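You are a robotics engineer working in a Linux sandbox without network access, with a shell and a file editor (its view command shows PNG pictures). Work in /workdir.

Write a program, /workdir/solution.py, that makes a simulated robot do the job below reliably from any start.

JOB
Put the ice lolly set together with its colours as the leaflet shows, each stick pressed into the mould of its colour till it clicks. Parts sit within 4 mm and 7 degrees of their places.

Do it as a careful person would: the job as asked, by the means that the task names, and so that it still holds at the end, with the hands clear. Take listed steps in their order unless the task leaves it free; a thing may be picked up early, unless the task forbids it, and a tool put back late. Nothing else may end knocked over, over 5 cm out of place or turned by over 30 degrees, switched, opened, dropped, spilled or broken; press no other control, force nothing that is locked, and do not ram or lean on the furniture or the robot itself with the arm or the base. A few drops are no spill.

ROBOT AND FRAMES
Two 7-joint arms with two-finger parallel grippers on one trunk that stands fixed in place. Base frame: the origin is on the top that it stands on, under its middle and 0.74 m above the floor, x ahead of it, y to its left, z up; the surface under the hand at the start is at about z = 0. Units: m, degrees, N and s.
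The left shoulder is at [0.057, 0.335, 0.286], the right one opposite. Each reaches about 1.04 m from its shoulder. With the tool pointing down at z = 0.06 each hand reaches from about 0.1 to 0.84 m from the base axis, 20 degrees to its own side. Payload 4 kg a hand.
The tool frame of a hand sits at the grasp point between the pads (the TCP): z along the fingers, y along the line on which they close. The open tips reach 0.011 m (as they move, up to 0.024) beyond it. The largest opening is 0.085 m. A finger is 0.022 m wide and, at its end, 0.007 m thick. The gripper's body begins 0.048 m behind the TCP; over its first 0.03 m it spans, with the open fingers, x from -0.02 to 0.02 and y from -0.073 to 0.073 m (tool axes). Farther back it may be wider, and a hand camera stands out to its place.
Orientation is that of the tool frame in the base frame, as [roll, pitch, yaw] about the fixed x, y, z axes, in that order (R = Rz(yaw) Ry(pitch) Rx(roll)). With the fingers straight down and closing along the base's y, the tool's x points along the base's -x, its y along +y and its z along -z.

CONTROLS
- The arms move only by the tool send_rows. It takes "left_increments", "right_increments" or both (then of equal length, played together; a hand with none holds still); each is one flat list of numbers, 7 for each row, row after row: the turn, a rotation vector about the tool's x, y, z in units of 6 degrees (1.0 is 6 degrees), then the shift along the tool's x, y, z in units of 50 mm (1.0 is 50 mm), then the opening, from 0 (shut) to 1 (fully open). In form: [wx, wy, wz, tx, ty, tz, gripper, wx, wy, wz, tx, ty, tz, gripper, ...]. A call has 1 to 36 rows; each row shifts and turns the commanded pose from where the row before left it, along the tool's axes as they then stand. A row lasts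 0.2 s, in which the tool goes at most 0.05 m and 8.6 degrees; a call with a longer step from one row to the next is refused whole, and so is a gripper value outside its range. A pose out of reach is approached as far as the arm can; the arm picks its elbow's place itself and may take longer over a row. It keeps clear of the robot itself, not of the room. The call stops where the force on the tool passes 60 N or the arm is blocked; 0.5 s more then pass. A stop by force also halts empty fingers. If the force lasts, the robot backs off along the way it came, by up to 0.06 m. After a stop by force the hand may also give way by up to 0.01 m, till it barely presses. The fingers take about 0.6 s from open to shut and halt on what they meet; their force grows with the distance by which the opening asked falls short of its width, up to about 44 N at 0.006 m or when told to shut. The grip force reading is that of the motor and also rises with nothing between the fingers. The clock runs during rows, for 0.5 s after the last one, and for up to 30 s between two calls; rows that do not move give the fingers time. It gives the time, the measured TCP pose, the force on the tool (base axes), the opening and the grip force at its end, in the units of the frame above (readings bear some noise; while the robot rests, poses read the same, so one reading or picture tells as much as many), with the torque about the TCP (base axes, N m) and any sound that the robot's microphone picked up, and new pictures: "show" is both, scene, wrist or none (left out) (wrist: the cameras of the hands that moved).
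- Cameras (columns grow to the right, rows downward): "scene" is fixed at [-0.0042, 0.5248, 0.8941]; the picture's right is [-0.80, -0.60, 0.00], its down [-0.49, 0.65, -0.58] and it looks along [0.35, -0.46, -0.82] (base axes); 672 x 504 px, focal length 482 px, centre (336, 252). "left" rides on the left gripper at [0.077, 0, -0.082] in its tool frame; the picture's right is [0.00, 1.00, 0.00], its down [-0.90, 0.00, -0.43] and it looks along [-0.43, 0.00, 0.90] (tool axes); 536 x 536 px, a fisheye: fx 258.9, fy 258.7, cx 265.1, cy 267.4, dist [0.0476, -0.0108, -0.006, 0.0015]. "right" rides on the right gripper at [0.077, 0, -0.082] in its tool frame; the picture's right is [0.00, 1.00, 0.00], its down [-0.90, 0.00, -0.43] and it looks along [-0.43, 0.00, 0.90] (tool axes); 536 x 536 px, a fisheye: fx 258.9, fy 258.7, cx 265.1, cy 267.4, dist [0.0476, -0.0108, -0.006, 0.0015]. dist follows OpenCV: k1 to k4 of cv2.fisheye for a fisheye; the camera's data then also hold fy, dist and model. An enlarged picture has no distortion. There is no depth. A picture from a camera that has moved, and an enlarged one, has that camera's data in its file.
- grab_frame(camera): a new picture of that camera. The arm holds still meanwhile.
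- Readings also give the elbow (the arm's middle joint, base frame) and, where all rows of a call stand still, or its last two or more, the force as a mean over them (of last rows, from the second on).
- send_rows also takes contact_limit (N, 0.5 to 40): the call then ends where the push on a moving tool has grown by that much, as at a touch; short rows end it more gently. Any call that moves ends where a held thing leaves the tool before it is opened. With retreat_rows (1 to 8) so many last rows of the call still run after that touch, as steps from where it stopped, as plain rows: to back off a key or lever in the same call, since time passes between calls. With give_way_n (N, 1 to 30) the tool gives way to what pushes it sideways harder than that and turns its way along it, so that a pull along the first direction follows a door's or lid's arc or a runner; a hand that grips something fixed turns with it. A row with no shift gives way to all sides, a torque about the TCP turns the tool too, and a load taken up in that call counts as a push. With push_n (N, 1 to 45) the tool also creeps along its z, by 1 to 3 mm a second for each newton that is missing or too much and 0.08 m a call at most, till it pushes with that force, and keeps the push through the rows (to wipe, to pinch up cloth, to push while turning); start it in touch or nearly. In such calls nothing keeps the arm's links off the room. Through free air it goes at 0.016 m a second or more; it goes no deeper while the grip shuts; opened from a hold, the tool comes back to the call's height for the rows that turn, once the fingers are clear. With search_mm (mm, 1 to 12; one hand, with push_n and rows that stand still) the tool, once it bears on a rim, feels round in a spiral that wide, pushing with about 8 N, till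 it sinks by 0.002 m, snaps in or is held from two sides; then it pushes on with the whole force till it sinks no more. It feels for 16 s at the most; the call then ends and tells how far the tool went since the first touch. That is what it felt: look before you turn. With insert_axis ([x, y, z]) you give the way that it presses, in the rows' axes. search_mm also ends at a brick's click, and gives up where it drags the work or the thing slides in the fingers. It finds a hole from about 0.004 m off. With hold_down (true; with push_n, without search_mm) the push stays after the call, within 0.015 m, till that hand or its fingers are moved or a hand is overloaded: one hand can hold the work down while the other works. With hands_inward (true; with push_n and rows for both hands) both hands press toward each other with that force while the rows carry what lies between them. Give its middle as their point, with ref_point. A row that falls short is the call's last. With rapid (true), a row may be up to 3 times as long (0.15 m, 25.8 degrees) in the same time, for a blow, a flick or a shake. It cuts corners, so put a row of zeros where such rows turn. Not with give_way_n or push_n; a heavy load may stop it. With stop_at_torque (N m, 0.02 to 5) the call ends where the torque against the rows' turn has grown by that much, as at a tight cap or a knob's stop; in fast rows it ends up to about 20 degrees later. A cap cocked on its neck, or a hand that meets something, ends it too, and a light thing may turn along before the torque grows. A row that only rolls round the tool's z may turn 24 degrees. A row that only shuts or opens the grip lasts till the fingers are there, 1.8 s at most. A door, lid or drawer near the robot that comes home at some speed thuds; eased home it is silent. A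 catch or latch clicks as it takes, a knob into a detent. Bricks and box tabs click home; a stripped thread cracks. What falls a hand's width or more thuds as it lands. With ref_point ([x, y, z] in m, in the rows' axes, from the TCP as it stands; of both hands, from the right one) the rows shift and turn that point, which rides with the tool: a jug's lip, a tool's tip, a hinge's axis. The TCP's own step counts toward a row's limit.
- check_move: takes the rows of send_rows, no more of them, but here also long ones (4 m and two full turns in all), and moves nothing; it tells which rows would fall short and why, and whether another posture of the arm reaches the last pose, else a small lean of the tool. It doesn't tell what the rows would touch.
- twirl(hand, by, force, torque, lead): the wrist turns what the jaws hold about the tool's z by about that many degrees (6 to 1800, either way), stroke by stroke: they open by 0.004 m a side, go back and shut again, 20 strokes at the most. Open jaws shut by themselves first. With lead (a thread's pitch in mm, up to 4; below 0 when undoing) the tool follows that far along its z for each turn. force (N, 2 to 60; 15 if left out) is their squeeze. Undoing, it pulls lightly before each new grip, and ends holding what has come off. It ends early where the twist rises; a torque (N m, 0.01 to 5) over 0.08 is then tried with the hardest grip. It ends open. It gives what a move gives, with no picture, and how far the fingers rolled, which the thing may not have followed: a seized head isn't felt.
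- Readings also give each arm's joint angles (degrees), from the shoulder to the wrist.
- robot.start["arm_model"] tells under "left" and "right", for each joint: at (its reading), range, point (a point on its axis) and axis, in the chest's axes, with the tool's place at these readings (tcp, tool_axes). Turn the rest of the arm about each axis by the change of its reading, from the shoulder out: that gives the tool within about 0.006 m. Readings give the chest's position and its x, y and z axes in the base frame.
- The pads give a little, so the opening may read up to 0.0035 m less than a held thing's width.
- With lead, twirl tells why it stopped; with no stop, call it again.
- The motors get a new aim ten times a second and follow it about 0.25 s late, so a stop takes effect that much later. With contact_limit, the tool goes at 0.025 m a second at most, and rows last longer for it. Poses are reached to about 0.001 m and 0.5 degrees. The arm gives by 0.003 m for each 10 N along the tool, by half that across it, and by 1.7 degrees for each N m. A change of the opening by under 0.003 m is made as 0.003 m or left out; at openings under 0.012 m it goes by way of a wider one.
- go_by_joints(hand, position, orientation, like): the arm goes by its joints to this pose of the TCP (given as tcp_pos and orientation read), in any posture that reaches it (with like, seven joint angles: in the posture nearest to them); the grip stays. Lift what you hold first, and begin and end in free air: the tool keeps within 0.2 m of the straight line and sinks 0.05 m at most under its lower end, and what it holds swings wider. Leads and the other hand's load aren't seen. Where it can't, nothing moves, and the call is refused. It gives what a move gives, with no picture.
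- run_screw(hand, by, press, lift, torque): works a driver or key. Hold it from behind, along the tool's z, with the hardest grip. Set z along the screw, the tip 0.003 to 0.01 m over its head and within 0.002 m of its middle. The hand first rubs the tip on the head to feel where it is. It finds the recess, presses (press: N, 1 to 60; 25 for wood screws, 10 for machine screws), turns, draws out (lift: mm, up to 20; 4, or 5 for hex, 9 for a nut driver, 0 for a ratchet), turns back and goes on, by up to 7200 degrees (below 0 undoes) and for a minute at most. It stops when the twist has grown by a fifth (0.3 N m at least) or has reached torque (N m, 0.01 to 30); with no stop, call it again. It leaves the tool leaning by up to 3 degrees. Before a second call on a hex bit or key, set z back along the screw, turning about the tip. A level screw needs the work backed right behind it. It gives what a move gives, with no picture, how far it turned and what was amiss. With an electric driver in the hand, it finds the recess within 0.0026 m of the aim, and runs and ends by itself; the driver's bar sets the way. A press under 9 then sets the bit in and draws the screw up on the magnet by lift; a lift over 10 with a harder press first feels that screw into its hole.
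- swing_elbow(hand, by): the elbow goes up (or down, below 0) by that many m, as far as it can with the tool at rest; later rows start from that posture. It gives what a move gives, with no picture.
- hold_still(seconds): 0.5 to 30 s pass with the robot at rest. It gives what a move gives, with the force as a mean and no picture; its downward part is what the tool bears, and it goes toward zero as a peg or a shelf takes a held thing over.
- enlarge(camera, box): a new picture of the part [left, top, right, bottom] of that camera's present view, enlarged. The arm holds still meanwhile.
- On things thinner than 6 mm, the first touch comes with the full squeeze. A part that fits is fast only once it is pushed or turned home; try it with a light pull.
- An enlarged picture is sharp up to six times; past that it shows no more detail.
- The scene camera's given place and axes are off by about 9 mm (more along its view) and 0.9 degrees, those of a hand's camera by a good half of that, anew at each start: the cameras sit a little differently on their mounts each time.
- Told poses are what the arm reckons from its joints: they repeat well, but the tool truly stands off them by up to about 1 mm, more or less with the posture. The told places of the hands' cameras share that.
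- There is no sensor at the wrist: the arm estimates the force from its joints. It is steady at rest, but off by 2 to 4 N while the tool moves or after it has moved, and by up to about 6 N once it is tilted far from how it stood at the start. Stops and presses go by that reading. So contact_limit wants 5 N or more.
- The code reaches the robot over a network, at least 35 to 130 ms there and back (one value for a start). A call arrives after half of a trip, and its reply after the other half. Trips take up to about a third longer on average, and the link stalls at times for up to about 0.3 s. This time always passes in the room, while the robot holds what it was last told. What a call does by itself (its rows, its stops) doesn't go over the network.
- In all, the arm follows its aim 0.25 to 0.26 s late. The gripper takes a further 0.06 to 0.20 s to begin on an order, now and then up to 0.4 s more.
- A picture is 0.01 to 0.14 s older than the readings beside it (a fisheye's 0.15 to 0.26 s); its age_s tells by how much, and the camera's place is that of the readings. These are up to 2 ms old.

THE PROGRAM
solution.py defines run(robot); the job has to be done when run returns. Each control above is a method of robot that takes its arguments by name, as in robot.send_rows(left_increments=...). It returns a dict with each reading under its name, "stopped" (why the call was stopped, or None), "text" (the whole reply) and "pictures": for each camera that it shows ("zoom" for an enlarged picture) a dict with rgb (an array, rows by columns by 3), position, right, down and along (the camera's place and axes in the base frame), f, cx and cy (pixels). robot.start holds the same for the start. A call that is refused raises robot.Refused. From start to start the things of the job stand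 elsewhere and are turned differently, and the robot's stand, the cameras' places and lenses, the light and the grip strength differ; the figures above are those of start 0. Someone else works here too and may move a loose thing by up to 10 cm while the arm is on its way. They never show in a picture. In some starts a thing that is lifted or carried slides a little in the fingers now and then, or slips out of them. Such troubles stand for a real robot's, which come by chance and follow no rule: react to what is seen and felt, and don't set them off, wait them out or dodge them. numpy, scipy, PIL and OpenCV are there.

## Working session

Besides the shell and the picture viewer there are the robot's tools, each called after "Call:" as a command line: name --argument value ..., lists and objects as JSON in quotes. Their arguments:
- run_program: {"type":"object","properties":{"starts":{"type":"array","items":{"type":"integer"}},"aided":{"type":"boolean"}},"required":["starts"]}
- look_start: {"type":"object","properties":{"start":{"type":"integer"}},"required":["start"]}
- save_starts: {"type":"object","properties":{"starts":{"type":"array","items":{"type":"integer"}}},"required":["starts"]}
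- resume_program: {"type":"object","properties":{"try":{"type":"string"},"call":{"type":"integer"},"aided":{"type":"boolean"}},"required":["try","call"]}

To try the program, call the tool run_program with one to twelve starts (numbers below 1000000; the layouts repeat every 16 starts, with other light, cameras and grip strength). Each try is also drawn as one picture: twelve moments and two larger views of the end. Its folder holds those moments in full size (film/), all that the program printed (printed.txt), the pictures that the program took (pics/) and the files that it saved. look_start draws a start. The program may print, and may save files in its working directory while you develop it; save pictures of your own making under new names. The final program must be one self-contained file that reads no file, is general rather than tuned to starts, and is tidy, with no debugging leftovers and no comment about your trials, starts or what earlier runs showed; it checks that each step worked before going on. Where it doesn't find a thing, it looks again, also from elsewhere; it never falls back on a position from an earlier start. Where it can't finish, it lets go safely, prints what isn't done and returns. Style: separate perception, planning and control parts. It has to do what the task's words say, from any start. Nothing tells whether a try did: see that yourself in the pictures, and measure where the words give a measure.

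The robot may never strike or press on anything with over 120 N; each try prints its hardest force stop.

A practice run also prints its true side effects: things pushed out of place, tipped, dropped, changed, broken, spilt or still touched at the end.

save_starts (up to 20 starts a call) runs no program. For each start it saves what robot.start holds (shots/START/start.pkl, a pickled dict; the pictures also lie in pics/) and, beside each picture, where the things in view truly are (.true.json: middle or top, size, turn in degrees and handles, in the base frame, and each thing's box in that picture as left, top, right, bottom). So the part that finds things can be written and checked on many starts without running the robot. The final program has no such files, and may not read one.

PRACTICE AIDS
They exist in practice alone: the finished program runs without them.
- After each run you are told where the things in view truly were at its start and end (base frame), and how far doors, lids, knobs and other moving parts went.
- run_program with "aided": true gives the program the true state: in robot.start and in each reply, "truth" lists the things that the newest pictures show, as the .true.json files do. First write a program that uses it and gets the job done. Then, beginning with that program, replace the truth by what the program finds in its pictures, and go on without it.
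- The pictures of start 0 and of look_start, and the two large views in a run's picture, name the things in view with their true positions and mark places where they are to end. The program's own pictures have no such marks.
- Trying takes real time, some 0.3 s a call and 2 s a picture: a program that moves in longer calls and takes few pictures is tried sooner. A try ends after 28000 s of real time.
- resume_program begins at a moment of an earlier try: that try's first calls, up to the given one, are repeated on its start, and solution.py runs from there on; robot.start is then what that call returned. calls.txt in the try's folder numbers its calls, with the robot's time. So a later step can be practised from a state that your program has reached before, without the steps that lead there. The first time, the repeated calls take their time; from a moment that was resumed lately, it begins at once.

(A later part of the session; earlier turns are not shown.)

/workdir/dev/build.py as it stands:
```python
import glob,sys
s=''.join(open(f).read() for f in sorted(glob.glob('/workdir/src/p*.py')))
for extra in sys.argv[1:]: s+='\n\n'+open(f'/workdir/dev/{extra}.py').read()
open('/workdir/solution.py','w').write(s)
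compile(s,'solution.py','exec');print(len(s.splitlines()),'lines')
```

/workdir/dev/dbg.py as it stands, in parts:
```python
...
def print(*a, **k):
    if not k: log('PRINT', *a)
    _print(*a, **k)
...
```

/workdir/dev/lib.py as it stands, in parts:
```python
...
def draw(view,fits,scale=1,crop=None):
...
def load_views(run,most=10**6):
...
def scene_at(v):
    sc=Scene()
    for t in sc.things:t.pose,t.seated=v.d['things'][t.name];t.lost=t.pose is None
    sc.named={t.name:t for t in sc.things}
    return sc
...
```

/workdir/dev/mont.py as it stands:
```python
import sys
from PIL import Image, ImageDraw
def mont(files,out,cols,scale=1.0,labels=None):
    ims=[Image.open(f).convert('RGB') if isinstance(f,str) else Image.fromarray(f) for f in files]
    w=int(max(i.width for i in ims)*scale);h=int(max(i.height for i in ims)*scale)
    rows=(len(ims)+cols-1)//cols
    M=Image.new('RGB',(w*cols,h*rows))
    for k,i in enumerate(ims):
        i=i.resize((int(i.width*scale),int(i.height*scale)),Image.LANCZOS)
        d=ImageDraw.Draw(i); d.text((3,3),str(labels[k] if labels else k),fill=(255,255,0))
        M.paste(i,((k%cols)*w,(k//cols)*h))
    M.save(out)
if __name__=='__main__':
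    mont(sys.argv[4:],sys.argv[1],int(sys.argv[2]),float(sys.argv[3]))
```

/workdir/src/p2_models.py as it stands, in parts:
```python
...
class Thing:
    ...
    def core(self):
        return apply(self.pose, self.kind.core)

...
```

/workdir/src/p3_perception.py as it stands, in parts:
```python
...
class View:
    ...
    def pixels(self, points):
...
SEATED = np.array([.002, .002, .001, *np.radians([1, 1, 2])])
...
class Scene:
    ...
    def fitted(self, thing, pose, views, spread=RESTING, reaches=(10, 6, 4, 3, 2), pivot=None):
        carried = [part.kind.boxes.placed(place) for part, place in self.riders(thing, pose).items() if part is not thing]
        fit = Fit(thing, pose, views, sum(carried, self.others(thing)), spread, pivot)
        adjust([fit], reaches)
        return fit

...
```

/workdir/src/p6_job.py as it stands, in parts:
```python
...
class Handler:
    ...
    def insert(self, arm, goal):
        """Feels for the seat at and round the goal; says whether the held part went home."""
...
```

```bash
cd /workdir; sleep 45; tail -n 9 /tmp/f4.txt | cut -c1-200; grep -n "ABSENT\|LOCATE\|PRINT\|best \|DOUBT" /tmp/fake9/log.txt | cut -c1-150 | sed -n 16,60p; tail -n 12 dev/fake.py
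```

```text
20:   54    best purple stick v12 q0.93 f1.00 n303 (382.6 -314.5 15.3|106.0 0.0 -81.0) shift [-0.8 -0.3 -0.2 -0.   0.   0.9 -0.1] 1.9s
21:   54    best first end v12 q0.95 f0.98 n507 (414.0 82.1 -0.2|0.0 0.0 10.0) shift [ 2.  -5.9 -0.2 -0.   0.  -0.2 -0. ] 2.1s
22:   54    best second end v12 q0.96 f1.00 n505 (477.0 26.0 -0.2|0.0 -0.0 148.1) shift [ 1.1 -2.  -0.2  0.   0.   1.1 -0. ] 1.9s
28:   71 PRINT Looking everything over: the first end slipped out of the right hand.
29:   71 LOCATE first end
67:  151 PRINT Looking everything over: the orange mould slipped out of the left hand.
70:  162 LOCATE orange mould
74:  170    best orange mould v44 q0.87 f1.00 n146 (186.8 496.8 18.8|0.3 87.1 12.4) shift [ -2.6   2.6 -16.2  -0.    0.1   2.3   0. ] 
89:  209    DOUBT green mould v59 q0.24 f0.51 n65 (304.1 348.3 -0.1|0.0 0.0 148.4) shift [ 0.1  0.2  0.  -0.   0.  -1.6  0. ] 
90:  209   ABSENT v59 ['green mould']
91:  209 PRINT Trying again: the green mould is not where it was.
92:  209 LOCATE green mould
96:  225    best green mould v62 q0.93 f1.00 n251 (304.0 348.0 -0.1|-0.1 -0.0 150.0) shift [  2.7   0.3 -16.    0.   -0.    1.8   0. ] 
98:  235 PRINT Looking everything over: the orange mould slipped out of the right hand.
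100:  237    DOUBT orange mould v63 q0.00 f0.01 n187 (307.4 101.4 125.0|0.0 -0.0 -88.1) shift [ 0.6 -1.8  0.  -0.  -0.   7.  -0. ] 
101:  237    DOUBT green mould v63 q0.30 f0.49 n73 (304.0 348.0 -0.1|-0.1 -0.0 150.5) shift [-0.   0.  -0.  -0.   0.   0.5  0. ] 
102:  237   ABSENT v63 ['orange mould']
103:  239    DOUBT orange mould v64 q0.00 f0.14 n106 (305.3 105.0 125.0|-0.0 -0.0 -95.3) shift [-1.6  1.8  0.  -0.   0.  -0.2  0.1] 
104:  239   ABSENT v64 ['orange mould']
105:  247    DOUBT orange mould v65 q0.02 f0.04 n72 (304.8 100.2 125.0|0.0 0.0 -83.1) shift [-2.  -3.   0.   0.  -0.  11.9  0. ] 
106:  247   ABSENT v65 ['orange mould']
108:  247 LOCATE orange mould
110:  251    DOUBT green mould v67 q0.25 f0.41 n49 (303.9 347.1 -0.1|-0.1 -0.0 147.4) shift [-0.2 -0.9 -0.   0.  -0.  -2.6 -0.1] 
113:  251    best orange mould v67 q0.85 f0.94 n164 (451.4 98.5 9.1|87.1 0.6 -87.3) shift [ 5.   0.2 -5.8  0.6 -0.1 -0.2 -0. ] 1.0s
128:  298    DOUBT green mould v82 q0.24 f0.50 n65 (304.2 348.5 -0.1|-0.1 -0.0 148.7) shift [ 0.2  0.5 -0.  -0.   0.  -1.3  0. ] 
129:  298   ABSENT v82 ['green mould']
130:  298 PRINT Trying again: the green mould is not where it was.
131:  298 LOCATE green mould
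135:  314    best green mould v85 q0.93 f1.00 n251 (304.1 348.0 -0.1|-0.1 -0.0 150.0) shift [ -1.1   2.8 -15.9   0.   -0.    0.9   0. ] 
140:  328    DOUBT green mould v88 q0.35 f0.59 n67 (304.0 347.9 -0.2|-0.1 -0.0 150.7) shift [-0.1 -0.  -0.  -0.  -0.   0.7 -0.1] 
184:  399    DOUBT green mould v116 q0.33 f0.54 n80 (304.1 347.9 -0.1|-0.1 -0.0 149.9) shift [ 0.  -0.1 -0.  -0.  -0.  -0.1 -0. ] 
187:  402    DOUBT green mould v118 q0.07 f0.16 n48 (304.0 339.4 -0.1|-0.1 -0.0 138.5) shift [ -0.   -8.5   0.   -0.   -0.  -11.5   0. ] 
188:  402   ABSENT v118 ['green mould']
189:  402 PRINT Trying again: the green mould is not where it was.
190:  402 LOCATE green mould
194:  418    best green mould v121 q0.93 f1.00 n251 (304.0 348.0 -0.1|-0.1 -0.0 150.0) shift [ -1.1   2.8 -15.9   0.    0.    0.8   0. ] 
197:  429    DOUBT green mould v122 q0.32 f0.56 n80 (304.0 347.9 -0.1|-0.1 -0.0 150.2) shift [-0.  -0.1 -0.  -0.   0.   0.2 -0. ] 
200:  432    DOUBT green mould v124 q0.07 f0.11 n46 (304.1 338.4 -0.1|-0.1 -0.0 137.4) shift [  0.   -9.6  -0.   -0.   -0.  -12.6  -0. ] 
201:  432   ABSENT v124 ['green mould']
202:  432 PRINT Trying again: the green mould is not where it was.
203:  432 LOCATE green mould
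207:  448    best green mould v127 q0.93 f1.00 n251 (304.1 348.0 -0.1|-0.1 -0.0 150.0) shift [ -1.1   2.8 -15.9   0.   -0.    0.8   0. ] 
210:  460    DOUBT green mould v128 q0.33 f0.57 n80 (304.0 347.9 -0.1|-0.1 -0.0 150.2) shift [-0.  -0.1 -0.  -0.   0.   0.2 -0. ] 
213:  463    DOUBT green mould v130 q0.07 f0.13 n45 (304.2 338.7 -0.1|-0.1 -0.0 136.4) shift [  0.2  -9.3  -0.   -0.   -0.  -13.6  -0. ] 
214:  463   ABSENT v130 ['green mould']
            if not s.held[h] and w<old-.001:
                for t in s.S.parts:
                    q=apply(inverse(T)@t.pose,skin(t.kind));e=finger_reach(old*.6);y=q[(abs(q[:,0])<.011)&(q[:,2]<e)&(q[:,2]>e-.038)&(abs(q[:,1])<old/2),1]
                    if len(y)>3 and np.ptp(y)>w: s.held[h]=(t,moved(y=-(y.max()+y.min())/2)@inverse(T)@t.pose);w=np.ptp(y);break
            elif s.held[h]: w=old
            s.R[h+'_gripper_width']=w
        s.knocks(h,s.pose(h)[None]);return s.reply(.5+.2*len(rows),**out)
if __name__=='__main__':
    lay=int(sys.argv[1]);opt={a.split('=')[0]:list(map(int,a.split('=')[1].split(','))) for a in sys.argv[2:]}
    F=Fake(lay,opt);d=f'/tmp/fake{lay}';os.system(f'rm -rf {d};mkdir {d}');os.chdir(d);G={}
    exec(compile(open('/workdir/solution.py').read(),'solution.py','exec'),G);t0=time.time();G['run'](F)
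    print('lay',lay,'sim %.0f real %.0f'%(F.t,time.time()-t0),'off:',[t.name for t in F.seat if min(length((g-t.pose)[:3,3]) for x,g in F.seat.items() if x.kind is t.kind and x.colour==t.colour)>.004])
```

```bash
cd /workdir; sed -n 26,40p /tmp/fake9/log.txt | cut -c1-150;  tail -n 9 /tmp/f4.txt | cut -c1-200; grep -c "is not where it was" runs/01[89]_*/log.txt runs/020*/log.txt | grep -v ":0"; grep -h "DOUBT" runs/01[89]_*/log.txt | awk '{print $3,$4,$6}' | sort | uniq -c | sort -k4 | awk '{printf "%s %s %s x%s; ",$2,$3,$4,$1}'
```

```text
   65    #33 send r {'contact_limit': 6.0} [414.   82.2  46.2] F [0. 0. 0.] w38.0 
   68 PLAN #35 first end ('0.5', None, None, 'right p0 lean0 pen0') 0.1s
   71 PRINT Looking everything over: the first end slipped out of the right hand.
   71 LOCATE first end
   71  look_at [280. 220.   0.]
   75    seated first end v18 q0.64 f0.43 n141 (286.8 217.6 3.6|0.0 0.0 -95.0) shift [ 3.2 -0.1 -1.6  0.   0.  -0.  -0.8] 
   75    seated first end v18 q0.73 f0.64 n142 (277.3 218.0 2.1|-1.1 -0.7 -95.0) shift [-5.7  0.6 -3.  -0.6  1.2 -0.  -0.6] 
   75 PLAN #41 second end ('0.9', 'right p0 lean0 pen0', None, 'right p0 lean0 pen0') 0.2s
   81    refit second end v20 q0.91 f1.00 n205 (477.0 26.1 0.0|0.1 -0.0 148.0) shift [-0.   0.1  0.  -0.1  0.  -0.1 -0.1] 
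   83    refit second end v22 q0.96 f1.00 n432 (477.0 26.0 0.0|0.1 0.0 148.0) shift [ 0.   0.   0.  -0.1  0.1 -0.  -0.1] 
   86    #50 send r {'contact_limit': 6.0} [477.1  26.2  46.2] F [0. 0. 0.] w38.0 
   89 PLAN #52 second end ('0.6', None, None, 'right p0 lean0 pen0') 0.1s
   93    held second end v24 q0.90 f0.98 n208 (263.9 -5.4 124.9|0.2 0.0 85.0) shift [-0.1 -0.   0.3 -0.  -0.2  0.   0.1] 0.6s
   93    refit base v24 q0.93 f1.00 n261 (273.8 106.0 0.3|0.0 0.0 -95.0) shift [-0.1 -0.2  0.1  0.   0.  -0.  -0. ] 
   97    held second end v26 q0.90 f0.98 n208 (264.1 -5.6 29.0|-0.0 -0.0 85.0) shift [-0.  -0.   0.   0.   0.   0.   0.1] 0.6s
MOVE green stick
DROP first end (464.6 -133.6 0.0|0.0 0.0 18.7)
Looking everything over: the second end slipped out of the left hand.
DROP rack (539.3 -89.1 0.0|0.0 0.0 -78.7)
Looking everything over: the rack slipped out of the right hand.
DROP yellow mould (135.2 158.9 9.0|87.0 0.0 137.1)
Looking everything over: the yellow mould slipped out of the right hand.
The set is put together.
lay 4 sim 844 real 296 off: []
runs/018_start0/log.txt:3
runs/018_start1/log.txt:1
runs/018_start14/log.txt:1
runs/019_start15/log.txt:1
runs/019_start24/log.txt:1
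runs/020_start32/log.txt:2
runs/020_start33/log.txt:2
runs/020_start34/log.txt:8
runs/020_start39/log.txt:1
runs/020_start43/log.txt:3
rack v34 f0.13 x1; green mould q0.00 x1; green stick q0.07 x1; orange stick q0.19 x1; green stick q0.33 x1; green stick q0.38 x1; blue stick q0.39 x1; 
```

```bash
cd /workdir; python dev/build.py dbg stress; rm -rf bak/ctx8_run023; cp -r src bak/ctx8_run023
```

```text
2219 lines
```

Call:
run_program --starts '[34,36,41,43,37,38,40,42]' --aided true

```text
start 34: the program ran to its end; ended at 1409 s after 979 calls; force stops 0; side effects: none; picture: runs/023_start34/film.png
truly, at the start (base frame, m): lolly stand base middle [0.311, 0.02, 0.008], turned -90.0 degrees; stand end middle [0.339, 0.327, 0.028], turned 132.0 degrees; stand end middle [0.537, 0.043, 0.028], turned 52.0 degrees; mould rack middle [0.254, -0.257, 0.014], turned 18.0 degrees; red lolly mould middle [0.156, 0.092, 0.04], turned 117.0 degrees; orange lolly mould middle [0.424, 0.367, 0.04], turned -5.0 degrees; yellow lolly mould middle [0.462, 0.091, 0.04], turned 99.0 degrees; green lolly mould middle [0.556, 0.15, 0.04], turned 142.0 degrees; blue lolly mould middle [0.59, -0.068, 0.04], turned -89.0 degrees; purple lolly mould middle [0.453, 0.313, 0.04], turned 81.0 degrees; red lolly stick middle [0.571, -0.278, 0.018], turned 130.0 degrees; orange lolly stick middle [0.593, -0.385, 0.018], turned -41.0 degrees; yellow lolly stick middle [0.58, -0.163, 0.018], turned -166.0 degrees; green lolly stick middle [0.437, -0.06, 0.018], turned -139.0 degrees; blue lolly stick middle [0.394, -0.407, 0.018], turned 124.0 degrees; purple lolly stick middle [0.441, -0.255, 0.052], turned -90.0 degrees
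truly, at the end (base frame, m): lolly stand base middle [0.311, 0.02, 0.008], turned -90.0 degrees; stand end middle [0.311, 0.133, 0.033], turned 90.0 degrees; stand end middle [0.311, -0.091, 0.033], turned 90.0 degrees; mould rack middle [0.312, 0.021, 0.065], turned 90.0 degrees; red lolly mould middle [0.344, 0.087, 0.045], turned 90.0 degrees; orange lolly mould middle [0.345, 0.022, 0.045], turned -90.0 degrees; yellow lolly mould middle [0.345, -0.045, 0.045], turned 90.0 degrees; green lolly mould middle [0.279, 0.088, 0.045], turned 90.0 degrees; blue lolly mould middle [0.278, 0.022, 0.045], turned -90.0 degrees; purple lolly mould middle [0.279, -0.046, 0.045], turned 90.0 degrees; red lolly stick middle [0.344, 0.087, 0.075], turned 91.0 degrees; orange lolly stick middle [0.345, 0.022, 0.075], turned 89.0 degrees; yellow lolly stick middle [0.345, -0.045, 0.075], turned 90.0 degrees; green lolly stick middle [0.279, 0.087, 0.075], turned -89.0 degrees; blue lolly stick middle [0.278, 0.022, 0.075], turned -90.0 degrees; purple lolly stick middle [0.279, -0.046, 0.075], turned -90.0 degrees
The set is put together.

start 36: the program ran to its end; ended at 1875 s after 1161 calls; force stops 0; side effects: none; picture: runs/023_start36/film.png
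truly, at the start (base frame, m): lolly stand base middle [0.303, -0.083, 0.008], turned 177.0 degrees; stand end middle [0.494, 0.221, 0.028], turned -85.0 degrees; stand end middle [0.35, 0.191, 0.028], turned -37.0 degrees; mould rack middle [0.674, -0.126, 0.014], turned -115.0 degrees; red lolly mould middle [0.11, 0.056, 0.04], turned 169.0 degrees; orange lolly mould middle [0.086, 0.141, 0.04], turned 128.0 degrees; yellow lolly mould middle [0.235, 0.224, 0.04], turned 151.0 degrees; green lolly mould middle [0.193, 0.045, 0.04], turned -37.0 degrees; blue lolly mould middle [0.295, 0.106, 0.04], turned -175.0 degrees; purple lolly mould middle [0.047, 0.223, 0.04], turned -164.0 degrees; red lolly stick middle [0.664, 0.259, 0.018], turned 63.0 degrees; orange lolly stick middle [0.803, 0.083, 0.018], turned 170.0 degrees; yellow lolly stick middle [0.817, 0.146, 0.018], turned -135.0 degrees; green lolly stick middle [0.583, 0.149, 0.052], turned 0.0 degrees; blue lolly stick middle [0.431, 0.113, 0.018], turned -176.0 degrees; purple lolly stick middle [0.772, 0.244, 0.018], turned -49.0 degrees
truly, at the end (base frame, m): lolly stand base middle [0.304, -0.083, 0.008], turned 177.0 degrees; stand end middle [0.416, -0.089, 0.033], turned 177.0 degrees; stand end middle [0.192, -0.078, 0.033], turned 178.0 degrees; mould rack middle [0.305, -0.083, 0.065], turned 177.0 degrees; red lolly mould middle [0.24, -0.046, 0.045], turned 177.0 degrees; orange lolly mould middle [0.307, -0.051, 0.045], turned -3.0 degrees; yellow lolly mould middle [0.373, -0.053, 0.045], turned 177.0 degrees; green lolly mould middle [0.238, -0.112, 0.045], turned -3.0 degrees; blue lolly mould middle [0.304, -0.115, 0.045], turned 177.0 degrees; purple lolly mould middle [0.37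, -0.119, 0.045], turned 178.0 degrees; red lolly stick middle [0.24, -0.046, 0.075], turned 177.0 degrees; orange lolly stick middle [0.307, -0.051, 0.075], turned -2.0 degrees; yellow lolly stick middle [0.373, -0.053, 0.075], turned 177.0 degrees; green lolly stick middle [0.238, -0.112, 0.075], turned -2.0 degrees; blue lolly stick middle [0.304, -0.115, 0.075], turned -2.0 degrees; purple lolly stick middle [0.37, -0.119, 0.075], turned 177.0 degrees
The set is put together.

start 41: the program ran to its end; ended at 2652 s after 1354 calls; force stops 0; side effects: none; picture: runs/023_start41/film.png
truly, at the start (base frame, m): lolly stand base middle [0.274, 0.106, 0.008], turned -95.0 degrees; stand end middle [0.414, 0.082, 0.028], turned 10.0 degrees; stand end middle [0.477, 0.026, 0.028], turned 148.0 degrees; mould rack middle [0.27, -0.168, 0.014], turned -92.0 degrees; red lolly mould middle [0.424, 0.222, 0.04], turned 91.0 degrees; orange lolly mould middle [0.325, 0.452, 0.04], turned -114.0 degrees; yellow lolly mould middle [0.347, 0.281, 0.04], turned 150.0 degrees; green lolly mould middle [0.304, 0.348, 0.04], turned -30.0 degrees; blue lolly mould middle [0.236, 0.342, 0.04], turned -42.0 degrees; purple lolly mould middle [0.45, 0.551, 0.04], turned -162.0 degrees; red lolly stick middle [0.516, -0.112, 0.018], turned -139.0 degrees; orange lolly stick middle [0.509, -0.3, 0.018], turned 112.0 degrees; yellow lolly stick middle [0.516, 0.228, 0.018], turned 75.0 degrees; green lolly stick middle [0.543, -0.213, 0.018], turned 179.0 degrees; blue lolly stick middle [0.12, -0.08, 0.018], turned 94.0 degrees; purple lolly stick middle [0.392, -0.313, 0.018], turned -81.0 degrees
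truly, at the end (base frame, m): lolly stand base middle [0.274, 0.106, 0.008], turned -95.0 degrees; stand end middle [0.283, 0.218, 0.033], turned 85.0 degrees; stand end middle [0.264, -0.005, 0.033], turned 86.0 degrees; mould rack middle [0.273, 0.106, 0.065], turned -95.0 degrees; red lolly mould middle [0.312, 0.168, 0.045], turned 85.0 degrees; orange lolly mould middle [0.306, 0.103, 0.045], turned -95.0 degrees; yellow lolly mould middle [0.3, 0.039, 0.045], turned 85.0 degrees; green lolly mould middle [0.244, 0.175, 0.045], turned -95.0 degrees; blue lolly mould middle [0.241, 0.109, 0.045], turned 85.0 degrees; purple lolly mould middle [0.235, 0.044, 0.045], turned 85.0 degrees; red lolly stick middle [0.312, 0.168, 0.075], turned 85.0 degrees; orange lolly stick middle [0.306, 0.103, 0.075], turned 86.0 degrees; yellow lolly stick middle [0.3, 0.039, 0.075], turned 86.0 degrees; green lolly stick middle [0.244, 0.175, 0.075], turned 86.0 degrees; blue lolly stick middle [0.241, 0.109, 0.075], turned -95.0 degrees; purple lolly stick middle [0.235, 0.044, 0.075], turned 85.0 degrees
The set is put together.

start 43: the program ran to its end; ended at 1542 s after 982 calls; force stops 0; side effects: none; picture: runs/023_start43/film.png
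truly, at the start (base frame, m): lolly stand base middle [0.22, 0.025, 0.008], turned 3.0 degrees; stand end middle [0.342, 0.362, 0.028], turned 65.0 degrees; stand end middle [0.404, 0.146, 0.028], turned 175.0 degrees; mould rack middle [0.178, -0.189, 0.014], turned -4.0 degrees; red lolly mould middle [0.513, 0.305, 0.04], turned -67.0 degrees; orange lolly mould middle [0.463, 0.411, 0.04], turned -88.0 degrees; yellow lolly mould middle [0.166, 0.133, 0.04], turned 23.0 degrees; green lolly mould middle [0.372, 0.237, 0.04], turned 54.0 degrees; blue lolly mould middle [0.456, 0.297, 0.04], turned -90.0 degrees; purple lolly mould middle [0.482, 0.224, 0.04], turned -58.0 degrees; red lolly stick middle [0.45, -0.082, 0.018], turned 118.0 degrees; orange lolly stick middle [0.579, -0.292, 0.018], turned -42.0 degrees; yellow lolly stick middle [0.528, -0.068, 0.018], turned -6.0 degrees; green lolly stick middle [0.388, -0.067, 0.018], turned 79.0 degrees; blue lolly stick middle [0.524, -0.256, 0.018], turned -172.0 degrees; purple lolly stick middle [0.51, -0.143, 0.018], turned -128.0 degrees
truly, at the end (base frame, m): lolly stand base middle [0.22, 0.025, 0.008], turned 3.0 degrees; stand end middle [0.109, 0.019, 0.033], turned -177.0 degrees; stand end middle [0.332, 0.031, 0.033], turned -177.0 degrees; mould rack middle [0.221, 0.026, 0.065], turned 3.0 degrees; red lolly mould middle [0.29, -0.004, 0.045], turned -177.0 degrees; orange lolly mould middle [0.222, -0.007, 0.045], turned -177.0 degrees; yellow lolly mould middle [0.158, -0.011, 0.045], turned 3.0 degrees; green lolly mould middle [0.285, 0.063, 0.045], turned 3.0 degrees; blue lolly mould middle [0.22, 0.059, 0.045], turned -177.0 degrees; purple lolly mould middle [0.153, 0.056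, 0.045], turned -177.0 degrees; red lolly stick middle [0.29, -0.004, 0.075], turned -177.0 degrees; orange lolly stick middle [0.222, -0.007, 0.075], turned 3.0 degrees; yellow lolly stick middle [0.158, -0.011, 0.075], turned -177.0 degrees; green lolly stick middle [0.285, 0.063, 0.075], turned -177.0 degrees; blue lolly stick middle [0.22, 0.059, 0.075], turned 4.0 degrees; purple lolly stick middle [0.153, 0.056, 0.075], turned 4.0 degrees
The set is put together.

start 37: the program ran to its end; ended at 1536 s after 958 calls; force stops 0; side effects: none; picture: runs/023_start37/film.png
truly, at the start (base frame, m): lolly stand base middle [0.299, 0.196, 0.008], turned 6.0 degrees; stand end middle [0.49, 0.185, 0.028], turned 166.0 degrees; stand end middle [0.551, 0.32, 0.028], turned 55.0 degrees; mould rack middle [0.18, -0.106, 0.014], turned 121.0 degrees; red lolly mould middle [0.44, 0.472, 0.04], turned -164.0 degrees; orange lolly mould middle [0.277, 0.357, 0.04], turned 80.0 degrees; yellow lolly mould middle [0.383, 0.313, 0.04], turned 14.0 degrees; green lolly mould middle [0.465, 0.588, 0.04], turned -5.0 degrees; blue lolly mould middle [0.376, 0.406, 0.04], turned -26.0 degrees; purple lolly mould middle [0.563, 0.201, 0.04], turned -142.0 degrees; red lolly stick middle [0.519, -0.233, 0.018], turned -33.0 degrees; orange lolly stick middle [0.533, 0.064, 0.018], turned -74.0 degrees; yellow lolly stick middle [0.401, 0.061, 0.018], turned -147.0 degrees; green lolly stick middle [0.405, -0.043, 0.05], turned -91.0 degrees; blue lolly stick middle [0.615, -0.06, 0.018], turned 106.0 degrees; purple lolly stick middle [0.441, -0.105, 0.052], turned -90.0 degrees
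truly, at the end (base frame, m): lolly stand base middle [0.299, 0.196, 0.008], turned 6.0 degrees; stand end middle [0.188, 0.185, 0.033], turned -174.0 degrees; stand end middle [0.411, 0.209, 0.033], turned 6.0 degrees; mould rack middle [0.299, 0.197, 0.065], turned -174.0 degrees; red lolly mould middle [0.367, 0.172, 0.045], turned -173.0 degrees; orange lolly mould middle [0.303, 0.165, 0.045], turned -174.0 degrees; yellow lolly mould middle [0.238, 0.156, 0.045], turned 6.0 degrees; green lolly mould middle [0.362, 0.237, 0.045], turned 6.0 degrees; blue lolly mould middle [0.296, 0.229, 0.045], turned -174.0 degrees; purple lolly mould middle [0.229, 0.222, 0.045], turned 6.0 degrees; red lolly stick middle [0.367, 0.172, 0.075], turned -175.0 degrees; orange lolly stick middle [0.303, 0.165, 0.075], turned -174.0 degrees; yellow lolly stick middle [0.238, 0.156, 0.075], turned -174.0 degrees; green lolly stick middle [0.362, 0.237, 0.076], turned 5.0 degrees; blue lolly stick middle [0.296, 0.229, 0.075], turned 8.0 degrees; purple lolly stick middle [0.229, 0.222, 0.075], turned 6.0 degrees
The set is put together.

start 38: the program ran to its end; ended at 3480 s after 1794 calls; force stops 0; side effects: ly mould orange on the floor; picture: runs/023_start38/film.png
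truly, at the start (base frame, m): lolly stand base middle [0.399, -0.055, 0.008], turned 91.0 degrees; stand end middle [0.142, -0.027, 0.028], turned 33.0 degrees; stand end middle [0.231, -0.112, 0.028], turned -144.0 degrees; mould rack middle [0.569, -0.156, 0.014], turned -74.0 degrees; red lolly mould middle [0.184, 0.167, 0.04], turned 135.0 degrees; orange lolly mould middle [0.244, 0.039, 0.04], turned 95.0 degrees; yellow lolly mould middle [0.366, 0.188, 0.04], turned -128.0 degrees; green lolly mould middle [0.048, 0.15, 0.04], turned -166.0 degrees; blue lolly mould middle [0.186, 0.066, 0.04], turned 0.0 degrees; purple lolly mould middle [0.015, 0.206, 0.04], turned 166.0 degrees; red lolly stick middle [0.624, 0.228, 0.018], turned 84.0 degrees; orange lolly stick middle [0.691, 0.339, 0.018], turned -159.0 degrees; yellow lolly stick middle [0.34, 0.009, 0.023], turned 101.0 degrees; green lolly stick middle [0.468, 0.148, 0.018], turned -63.0 degrees; blue lolly stick middle [0.787, -0.146, 0.018], turned 115.0 degrees; purple lolly stick middle [0.799, 0.161, 0.018], turned -8.0 degrees
truly, at the end (base frame, m): lolly stand base middle [0.399, -0.054, 0.008], turned 91.0 degrees; stand end middle [0.355, 0.04, 0.038], turned 41.0 degrees; stand end middle [0.402, -0.164, 0.033], turned -89.0 degrees; mould rack middle [0.411, -0.046, 0.064], turned 90.0 degrees; red lolly mould middle [0.184, 0.167, 0.04], turned 135.0 degrees; orange lolly mould middle [0.577, -0.897, -0.729], turned -143.0 degrees; yellow lolly mould middle [0.366, 0.188, 0.04], turned -128.0 degrees; green lolly mould middle [0.048, 0.15, 0.04], turned -166.0 degrees; blue lolly mould middle [0.186, 0.066, 0.04], turned 0.0 degrees; purple lolly mould middle [0.015, 0.206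, 0.04], turned 166.0 degrees; red lolly stick middle [0.624, 0.228, 0.018], turned 84.0 degrees; orange lolly stick middle [0.691, 0.339, 0.018], turned -159.0 degrees; yellow lolly stick middle [0.268, -0.262, 0.018], turned 91.0 degrees; green lolly stick middle [0.468, 0.148, 0.018], turned -63.0 degrees; blue lolly stick middle [0.787, -0.146, 0.018], turned 115.0 degrees; purple lolly stick middle [0.799, 0.161, 0.018], turned -8.0 degrees
Not done: red mould, orange mould, yellow mould, green mould, blue mould, purple mould, red stick, orange stick, yellow stick, green stick, blue stick, purple stick.

start 40: the program ran to its end; ended at 2117 s after 1349 calls; force stops 0; side effects: none; picture: runs/023_start40/film.png
truly, at the start (base frame, m): lolly stand base middle [0.278, -0.23, 0.008], turned -176.0 degrees; stand end middle [0.345, -0.058, 0.028], turned 4.0 degrees; stand end middle [0.336, -0.366, 0.028], turned 154.0 degrees; mould rack middle [0.238, -0.574, 0.014], turned -8.0 degrees; red lolly mould middle [0.521, -0.025, 0.04], turned -167.0 degrees; orange lolly mould middle [0.265, -0.062, 0.04], turned -149.0 degrees; yellow lolly mould middle [0.58, 0.118, 0.04], turned 61.0 degrees; green lolly mould middle [0.455, 0.137, 0.04], turned -25.0 degrees; blue lolly mould middle [0.497, -0.097, 0.04], turned 106.0 degrees; purple lolly mould middle [0.334, 0.081, 0.04], turned -6.0 degrees; red lolly stick middle [0.551, -0.673, 0.016], turned 48.0 degrees; orange lolly stick middle [0.651, -0.578, 0.018], turned -168.0 degrees; yellow lolly stick middle [0.587, -0.319, 0.018], turned -41.0 degrees; green lolly stick middle [0.491, -0.231, 0.018], turned 18.0 degrees; blue lolly stick middle [0.578, -0.456, 0.018], turned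 -103.0 degrees; purple lolly stick middle [0.472, -0.356, 0.018], turned -92.0 degrees
truly, at the end (base frame, m): lolly stand base middle [0.279, -0.231, 0.008], turned -177.0 degrees; stand end middle [0.391, -0.225, 0.033], turned 3.0 degrees; stand end middle [0.167, -0.238, 0.033], turned -177.0 degrees; mould rack middle [0.278, -0.232, 0.065], turned 3.0 degrees; red lolly mould middle [0.347, -0.26, 0.045], turned -177.0 degrees; orange lolly mould middle [0.281, -0.264, 0.045], turned -177.0 degrees; yellow lolly mould middle [0.213, -0.268, 0.045], turned 3.0 degrees; green lolly mould middle [0.341, -0.195, 0.045], turned 3.0 degrees; blue lolly mould middle [0.278, -0.2, 0.045], turned 3.0 degrees; purple lolly mould middle [0.21, -0.203, 0.045], turned -177.0 degrees; red lolly stick middle [0.347, -0.26, 0.075], turned -177.0 degrees; orange lolly stick middle [0.281, -0.264, 0.075], turned -179.0 degrees; yellow lolly stick middle [0.213, -0.268, 0.075], turned 4.0 degrees; green lolly stick middle [0.341, -0.195, 0.075], turned 4.0 degrees; blue lolly stick middle [0.277, -0.2, 0.075], turned 3.0 degrees; purple lolly stick middle [0.21, -0.203, 0.075], turned 4.0 degrees
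The set is put together.

start 42: the program ran to its end; ended at 2759 s after 1476 calls; force stops 0; side effects: none; picture: runs/023_start42/film.png
truly, at the start (base frame, m): lolly stand base middle [0.228, 0.18, 0.008], turned -98.0 degrees; stand end middle [0.459, 0.366, 0.028], turned 145.0 degrees; stand end middle [0.343, 0.084, 0.028], turned 7.0 degrees; mould rack middle [0.195, -0.133, 0.014], turned 120.0 degrees; red lolly mould middle [0.365, 0.527, 0.04], turned 68.0 degrees; orange lolly mould middle [0.476, 0.543, 0.04], turned 175.0 degrees; yellow lolly mould middle [0.358, 0.243, 0.04], turned 102.0 degrees; green lolly mould middle [0.523, 0.462, 0.04], turned -19.0 degrees; blue lolly mould middle [0.565, 0.275, 0.04], turned 71.0 degrees; purple lolly mould middle [0.482, 0.218, 0.04], turned 104.0 degrees; red lolly stick middle [0.562, -0.073, 0.018], turned 159.0 degrees; orange lolly stick middle [0.405, -0.23, 0.018], turned -117.0 degrees; yellow lolly stick middle [0.508, -0.242, 0.018], turned 130.0 degrees; green lolly stick middle [0.425, 0.048, 0.018], turned 7.0 degrees; blue lolly stick middle [0.545, 0.067, 0.018], turned 74.0 degrees; purple lolly stick middle [0.663, -0.157, 0.018], turned 95.0 degrees
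truly, at the end (base frame, m): lolly stand base middle [0.229, 0.18, 0.008], turned -98.0 degrees; stand end middle [0.245, 0.291, 0.033], turned 82.0 degrees; mould rack middle [0.228, 0.181, 0.065], turned -99.0 degrees; red lolly mould middle [0.27, 0.242, 0.045], turned -99.0 degrees; orange lolly mould middle [0.261, 0.176, 0.045], turned 81.0 degrees; yellow lolly mould middle [0.251, 0.112, 0.045], turned -98.0 degrees; green lolly mould middle [0.206, 0.252, 0.045], turned -98.0 degrees; blue lolly mould middle [0.196, 0.187, 0.045], turned 81.0 degrees; purple lolly mould middle [0.187, 0.119, 0.045], turned 81.0 degrees; red lolly stick middle [0.27, 0.242, 0.075], turned 80.0 degrees; orange lolly stick middle [0.261, 0.176, 0.075], turned 82.0 degrees; yellow lolly stick middle [0.251, 0.112, 0.075], turned -99.0 degrees; green lolly stick middle [0.206, 0.252, 0.075], turned -99.0 degrees; blue lolly stick middle [0.196, 0.187, 0.075], turned -98.0 degrees; purple lolly stick middle [0.187, 0.119, 0.075], turned 80.0 degrees
The set is put together.
```

```bash
cd /workdir; grep "STRESS\|PRINT\|DRAG" runs/023_start38/log.txt | cut -c1-140 | head -n 24; echo; awk '$1>=150 && $1<=520' runs/023_start38/log.txt | grep -v "look_at\|refit [fs]\|DOUBT" | cut -c1-150 | head -n 70
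```

```text
  309 STRESS drop second end (334.4 13.8 153.8|-0.0 -0.3 75.2)
  314 PRINT Looking everything over: the second end slipped out of the left hand.
  335 STRESS drop first end (400.4 -165.6 124.0|0.1 -0.1 91.0)
  339 PRINT Looking everything over: the first end slipped out of the left hand.
  381 STRESS drop rack (539.6 -129.8 97.9|0.1 -0.3 104.9)
  387 PRINT Looking everything over: the rack slipped out of the right hand.
  585 PRINT Trying again: the rack did not go home.
  669 PRINT Trying again: the rack did not go home.
  786 PRINT Trying again: the rack did not go home.
  876 PRINT Trying again: the rack did not go home.
 1000 PRINT Trying again: the rack did not go home.
 1093 PRINT Trying again: the rack did not go home.
 1124 STRESS drop rack (577.9 -156.3 95.0|0.3 0.2 -132.0)
 1129 PRINT Looking everything over: the rack slipped out of the right hand.
 1372 PRINT Trying again: the rack did not go home.
 1474 PRINT Trying again: the rack did not go home.
 1602 PRINT Trying again: the rack did not go home.
 1700 PRINT Trying again: the rack did not go home.
 1832 PRINT Trying again: the rack did not go home.
 1922 PRINT Trying again: the rack is not where it was.
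 1948 PRINT Trying again: the rack is not where it was.
 1972 PRINT Trying again: the rack is not where it was.
 2018 PRINT Trying again: the rack is not where it was.
 2046 PRINT Trying again: the rack is not where it was.

  159    best purple stick v18 q0.12 f0.28 n479 (22.0 204.7 95.6|106.0 -0.0 -43.4) shift [ 2.1  0.3  0.1  0.  -0.   2.2 -0.2] 11.2s
  185    best purple stick v20 q0.65 f0.84 n168 (796.6 152.6 15.4|106.0 0.0 -8.4) shift [-5.1  1.2 -0.1 -0.   0.  -3.1 -0.2] 14.1s
  204    best purple stick v22 q0.63 f0.83 n347 (797.3 154.0 15.5|106.0 -0.0 -8.1) shift [-0.4 -1.4 -0.  -0.  -0.   1.2 -0.3] 16.4s
  204   TRUTH purple lolly stick ([0.799, 0.161, 0.018], -8.0, 106) mine (797.3 154.0 15.5|106.0 -0.0 -8.1)
  204 PLAN #53 yellow stick ('0.8', 'left p2 lean1 pen0', None, 'left p2 lean1 pen0') 10.7s
  239    refit yellow stick v24 q0.89 f0.97 n232 (349.7 12.1 19.1|106.0 -1.2 101.2) shift [ 0.7  0.3 -1.7  1.2  0.2 -0.3  0.1] 
  243    refit yellow stick v26 q0.90 f0.93 n477 (349.0 12.0 16.6|106.0 -0.0 101.5) shift [-0.7 -0.1  1.   0.  -0.   0.3  0.6] 
  246    #63 send l {'contact_limit': 6.0} [315.2   4.9  41.5] F [ 0.8 -1.2 -0.2] w33.5 
  250 PLAN #65 yellow stick ('0.3', None, None, 'left p2 lean1 pen0') 6.7s
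  281    held yellow stick v28 q0.86 f0.90 n239 (280.5 -259.2 138.5|105.5 -0.7 89.7) shift [ 0.8 -1.1 -3.1  0.6  0.6  0.3  0.1] 0.7s
  290    #71 send l {'contact_limit': 6.0} [ 243.9 -261.8   38.9] F [ 1.4 -0.6 -0.5] w10.8 row 7 : 
  292 PLAN #73 second end ('0.9', 'left p0 lean0 pen0', None, 'left p0 lean0 pen0') 0.1s
  304    #83 send l {'contact_limit': 6.0} [142.9 -25.   45.7] F [ 0.7 -0.5 -0.7] w38.5 
  307 PLAN #85 second end ('0.5', None, None, 'left p0 lean0 pen0') 0.1s
  309 STRESS drop second end (334.4 13.8 153.8|-0.0 -0.3 75.2)
  311    #87 send l {} [335.1  14.  199. ] F [-0.3  0.  -1.2] w29.5  heard: thud
  314 PRINT Looking everything over: the second end slipped out of the left hand.
  314 LOCATE second end
  319    seated second end v34 q0.66 f0.66 n138 (392.6 60.2 4.7|0.0 -0.0 -88.7) shift [-4.1  2.1 -0.1 -0.1 -0.1  0.4  0.7] 
  319    seated second end v34 q0.68 f0.57 n163 (392.7 58.8 8.8|1.8 -1.9 -88.9) shift [-4.9  1.6  3.9 -1.9 -1.8  0.1  0.5] 
  319   TRUTH stand end ([0.231, -0.112, 0.028], -144.0, 0) mine (396.7 58.2 4.8|-0.0 0.1 -89.0)
  319 PLAN #94 first end ('0.7', 'left p0 lean0 pen0', None, 'left p0 lean0 pen0') 0.1s
  329    #103 send l {'contact_limit': 6.0} [ 232.2 -109.6   46.3] F [ 0.8 -1.1  1.3] w37.4 
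  332 PLAN #105 first end ('0.5', None, None, 'left p0 lean0 pen0') 0.1s
  335 STRESS drop first end (400.4 -165.6 124.0|0.1 -0.1 91.0)
  337    #107 send l {} [ 400.6 -165.   171.1] F [ 1.3 -0.2 -0.9] w29.5  heard: thud
  339 PRINT Looking everything over: the first end slipped out of the left hand.
  344   ABSENT v39 ['first end']
  346   ABSENT v40 ['first end']
  351    refit base v41 q0.78 f0.70 n813 (399.5 -53.3 0.6|-0.0 0.1 -89.0) shift [ 1.   0.5  0.9 -0.   0.   0.   0. ] 
  351    seated second end v41 q0.59 f0.47 n196 (396.9 54.9 4.4|0.4 2.7 -89.3) shift [-0.9 -5.2 -0.6  2.7 -0.3 -0.3 -0.6] 
  351    seated second end v41 q0.64 f0.55 n157 (399.8 56.6 1.1|1.7 3.7 -89.6) shift [ 1.3 -3.9 -4.   3.7 -1.7 -0.7 -0.4] 
  351 LOCATE first end
  355    seated first end v43 q0.61 f0.41 n146 (404.5 -165.1 4.7|0.1 0.1 -89.0) shift [ 2.9  0.2 -0.3  0.1 -0.1  0.   0.2] 
  355    seated first end v43 q0.63 f0.45 n144 (404.7 -165.3 4.4|0.2 -0.2 -89.0) shift [ 3.1  0.1 -0.6 -0.2 -0.2  0.   0.3] 
  355   TRUTH stand end ([0.401, -0.175, 0.036], -89.0, 21) mine (401.5 -165.3 5.0|0.0 0.0 -89.0)
  355 PLAN #121 rack ('0.7', 'right p0 lean0 pen0', None, 'right p0 lean0 pen0') 0.0s
  366    refit rack v44 q0.90 f0.91 n482 (568.4 -154.4 1.0|0.0 -0.1 105.9) shift [ 0.4  0.7  1.   0.1  0.  -0.1 -0.4] 
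  370    refit rack v45 q0.90 f0.88 n1026 (568.1 -154.6 1.0|0.0 -0.1 105.9) shift [-0.3 -0.2  1.   0.1  0.1  0.  -0.6] 
  377    #135 send r {'contact_limit': 6.0} [ 568.3 -154.9   33.1] F [ 2.  -0.5 -0.2] w33.8 
  380 PLAN #137 rack ('0.2', None, None, 'right p0 lean0 pen0') 0.0s
  381 STRESS drop rack (539.6 -129.8 97.9|0.1 -0.3 104.9)
  387 PRINT Looking everything over: the rack slipped out of the right hand.
  408    refit base v48 q0.86 f0.88 n689 (397.5 -54.5 0.4|-0.0 -0.0 -89.1) shift [-2.1 -1.2  0.4 -0.   0.  -0.1  0.1] 
  408    seated second end v48 q0.44 f0.48 n130 (395.4 57.2 5.1|-0.4 0.2 -90.5) shift [-0.2 -0.4  0.1  0.2  0.4 -1.4 -0. ] 
  408    seated second end v48 q0.46 f0.53 n135 (395.7 57.9 6.9|0.2 2.6 -90.5) shift [-0.2 -0.9  1.9  2.6 -0.2 -1.4  0. ] 
  408    seated first end v48 q0.77 f0.77 n132 (398.9 -167.5 6.8|-0.0 -0.5 -89.0) shift [-0.2 -0.8  1.8 -0.5  0.   0.1 -0.1] 
  408    seated first end v48 q0.76 f0.73 n129 (399.0 -168.7 7.9|0.4 -2.5 -88.9) shift [-0.4 -0.9  2.9 -2.5 -0.5  0.3 -0.2] 
  408 LOCATE rack
  416    seated rack v50 q0.27 f0.27 n703 (397.7 -55.6 49.2|1.3 2.1 -86.7) shift [ 0.1 -1.2 -1.5  2.2 -1.2  2.4 -0.2] 
  416    seated rack v50 q0.29 f0.28 n688 (400.2 -54.9 46.0|3.4 0.2 -87.3) shift [ 2.5 -0.4 -4.7  0.3 -3.4  1.8 -0.2] 
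  416    best rack v50 q0.34 f0.26 n809 (371.0 -59.0 55.7|0.0 -0.0 91.2) shift [ 0.1 -0.1 -0.1  0.   0.   0.1 -0.4] 6.0s
  426    seated rack v52 q0.28 f0.30 n1649 (398.6 -53.4 47.0|2.9 0.3 -87.8) shift [ 0.9  1.  -3.7  0.4 -2.9  1.4 -0.2] 
  426    seated rack v52 q0.29 f0.30 n1640 (398.4 -53.9 45.7|4.3 0.3 -87.3) shift [ 0.6  0.6 -5.   0.5 -4.3  1.8 -0.2] 
  426    best rack v52 q0.26 f0.24 n1496 (395.3 -60.6 30.0|-0.0 0.0 88.7) shift [10.1  8.1  0.  -0.  -0.  -1.1 -0.1] 11.0s
  441    seated rack v54 q0.27 f0.26 n2576 (397.9 -53.3 45.8|2.6 0.1 -88.2) shift [ 0.2  1.2 -4.9  0.2 -2.6  1.   0.1] 
  441    seated rack v54 q0.27 f0.25 n2550 (397.5 -52.7 44.1|3.2 -1.6 -88.0) shift [-0.2  1.9 -6.6 -1.5 -3.2  1.2 -0.1] 
  441    best rack v54 q0.29 f0.27 n2283 (398.4 -79.9 16.2|-0.0 0.0 88.3) shift [ 1.  19.7 -0.  -0.   0.  10.2  0.4] 16.6s
  465    seated rack v56 q0.27 f0.26 n2767 (398.2 -53.5 46.1|1.9 0.4 -88.3) shift [ 0.6  1.  -4.6  0.5 -1.9  0.8 -0. ] 
  465    seated rack v56 q0.28 f0.27 n2754 (398.0 -53.5 44.8|3.5 -0.2 -88.2) shift [ 0.3  1.  -5.9 -0.1 -3.5  0.9  0. ] 
  465    best rack v56 q0.96 f0.93 n1361 (537.4 -130.4 7.9|4.2 -0.9 104.7) shift [  8.5 -32.5  -0.3   0.1   0.   10.1  -0.2] 15.1s
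  465   TRUTH mould rack ([0.54, -0.13, 0.02], -75.0, 4) mine (537.4 -130.4 7.9|4.2 -0.9 104.7)
  465 PLAN #165 rack ('0.6', 'right p0 lean4 pen0', None, 'right p0 lean0 pen0') 0.0s
  486    refit rack v57 q0.95 f0.97 n479 (536.7 -129.3 6.7|4.2 -0.8 104.8) shift [-0.7  1.1 -1.1 -0.1  0.   0.1 -0.2] 
  489    refit rack v58 q0.92 f0.92 n1016 (536.9 -129.3 6.8|4.2 -1.0 104.8) shift [ 0.1 -0.   0.   0.2  0.1 -0.  -0.1] 
  494    #174 send r {'contact_limit': 6.0} [ 539.7 -129.8   39. ] F [ 3.7 -1.3 -1.1] w33.5 
  497 PLAN #176 rack ('0.2', None, None, 'right p0 lean0 pen0') 0.0s
  499    held rack v60 q0.94 f0.91 n883 (596.4 -51.5 169.9|0.2 0.2 90.6) shift [ 0.1  1.   0.4 -0.2 -0.1  0.2 -0. ] 2.4s
  499    refit base v60 q0.64 f0.66 n97 (395.2 -52.8 0.0|-0.0 0.0 -89.0) shift [-2.3  1.7  0.   0.   0.   0.2 -0. ] 
  504    held rack v61 q0.87 f0.85 n550 (395.9 -55.0 170.8|0.2 0.1 90.6) shift [ 0.5  0.5  0.1 -0.   0.  -0.   0. ] 1.3s
```

```bash
cd /workdir; python - <<'E'
import sys;sys.path.insert(0,'/workdir/dev')
from lib import *
V=load_views('023_start38',50)
sc=scene_at(V[39]);t=sc.named['second end'];ims=[];L=[]
for ns in ((33,34),(39,40,41),(46,47,48)):
    W=[V[n] for n in ns];f=sc.fitted(t,t.pose,W,SEATED);print(ns,f.quality,f.firmness,[round(sc.fitted(t,t.pose,[v],SEATED).quality,2) for v in W])
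    for v in W:
        x,y=(v.pixels(t.core[None])[0]*2).astype(int);im=draw(v,[f],2);im=np.pad(im,((150,150),(150,150),(0,0)));ims.append(im[y:y+300,x:x+300]);L.append(str(v.no))
mont(ims,'/tmp/m.png',4,1,L)
E
```

```text
(33, 34) 0.6855071302675854 0.7004542797339378 [np.float64(0.51), np.float64(0.51)]
(39, 40, 41) 0.6149870801033592 0.561853784967479 [np.float64(0.71), np.float64(0.46), np.float64(0.23)]
(46, 47, 48) 0.4623333333333333 0.464596502931613 [np.float64(0.61), np.float64(0.58), np.float64(0.17)]
```

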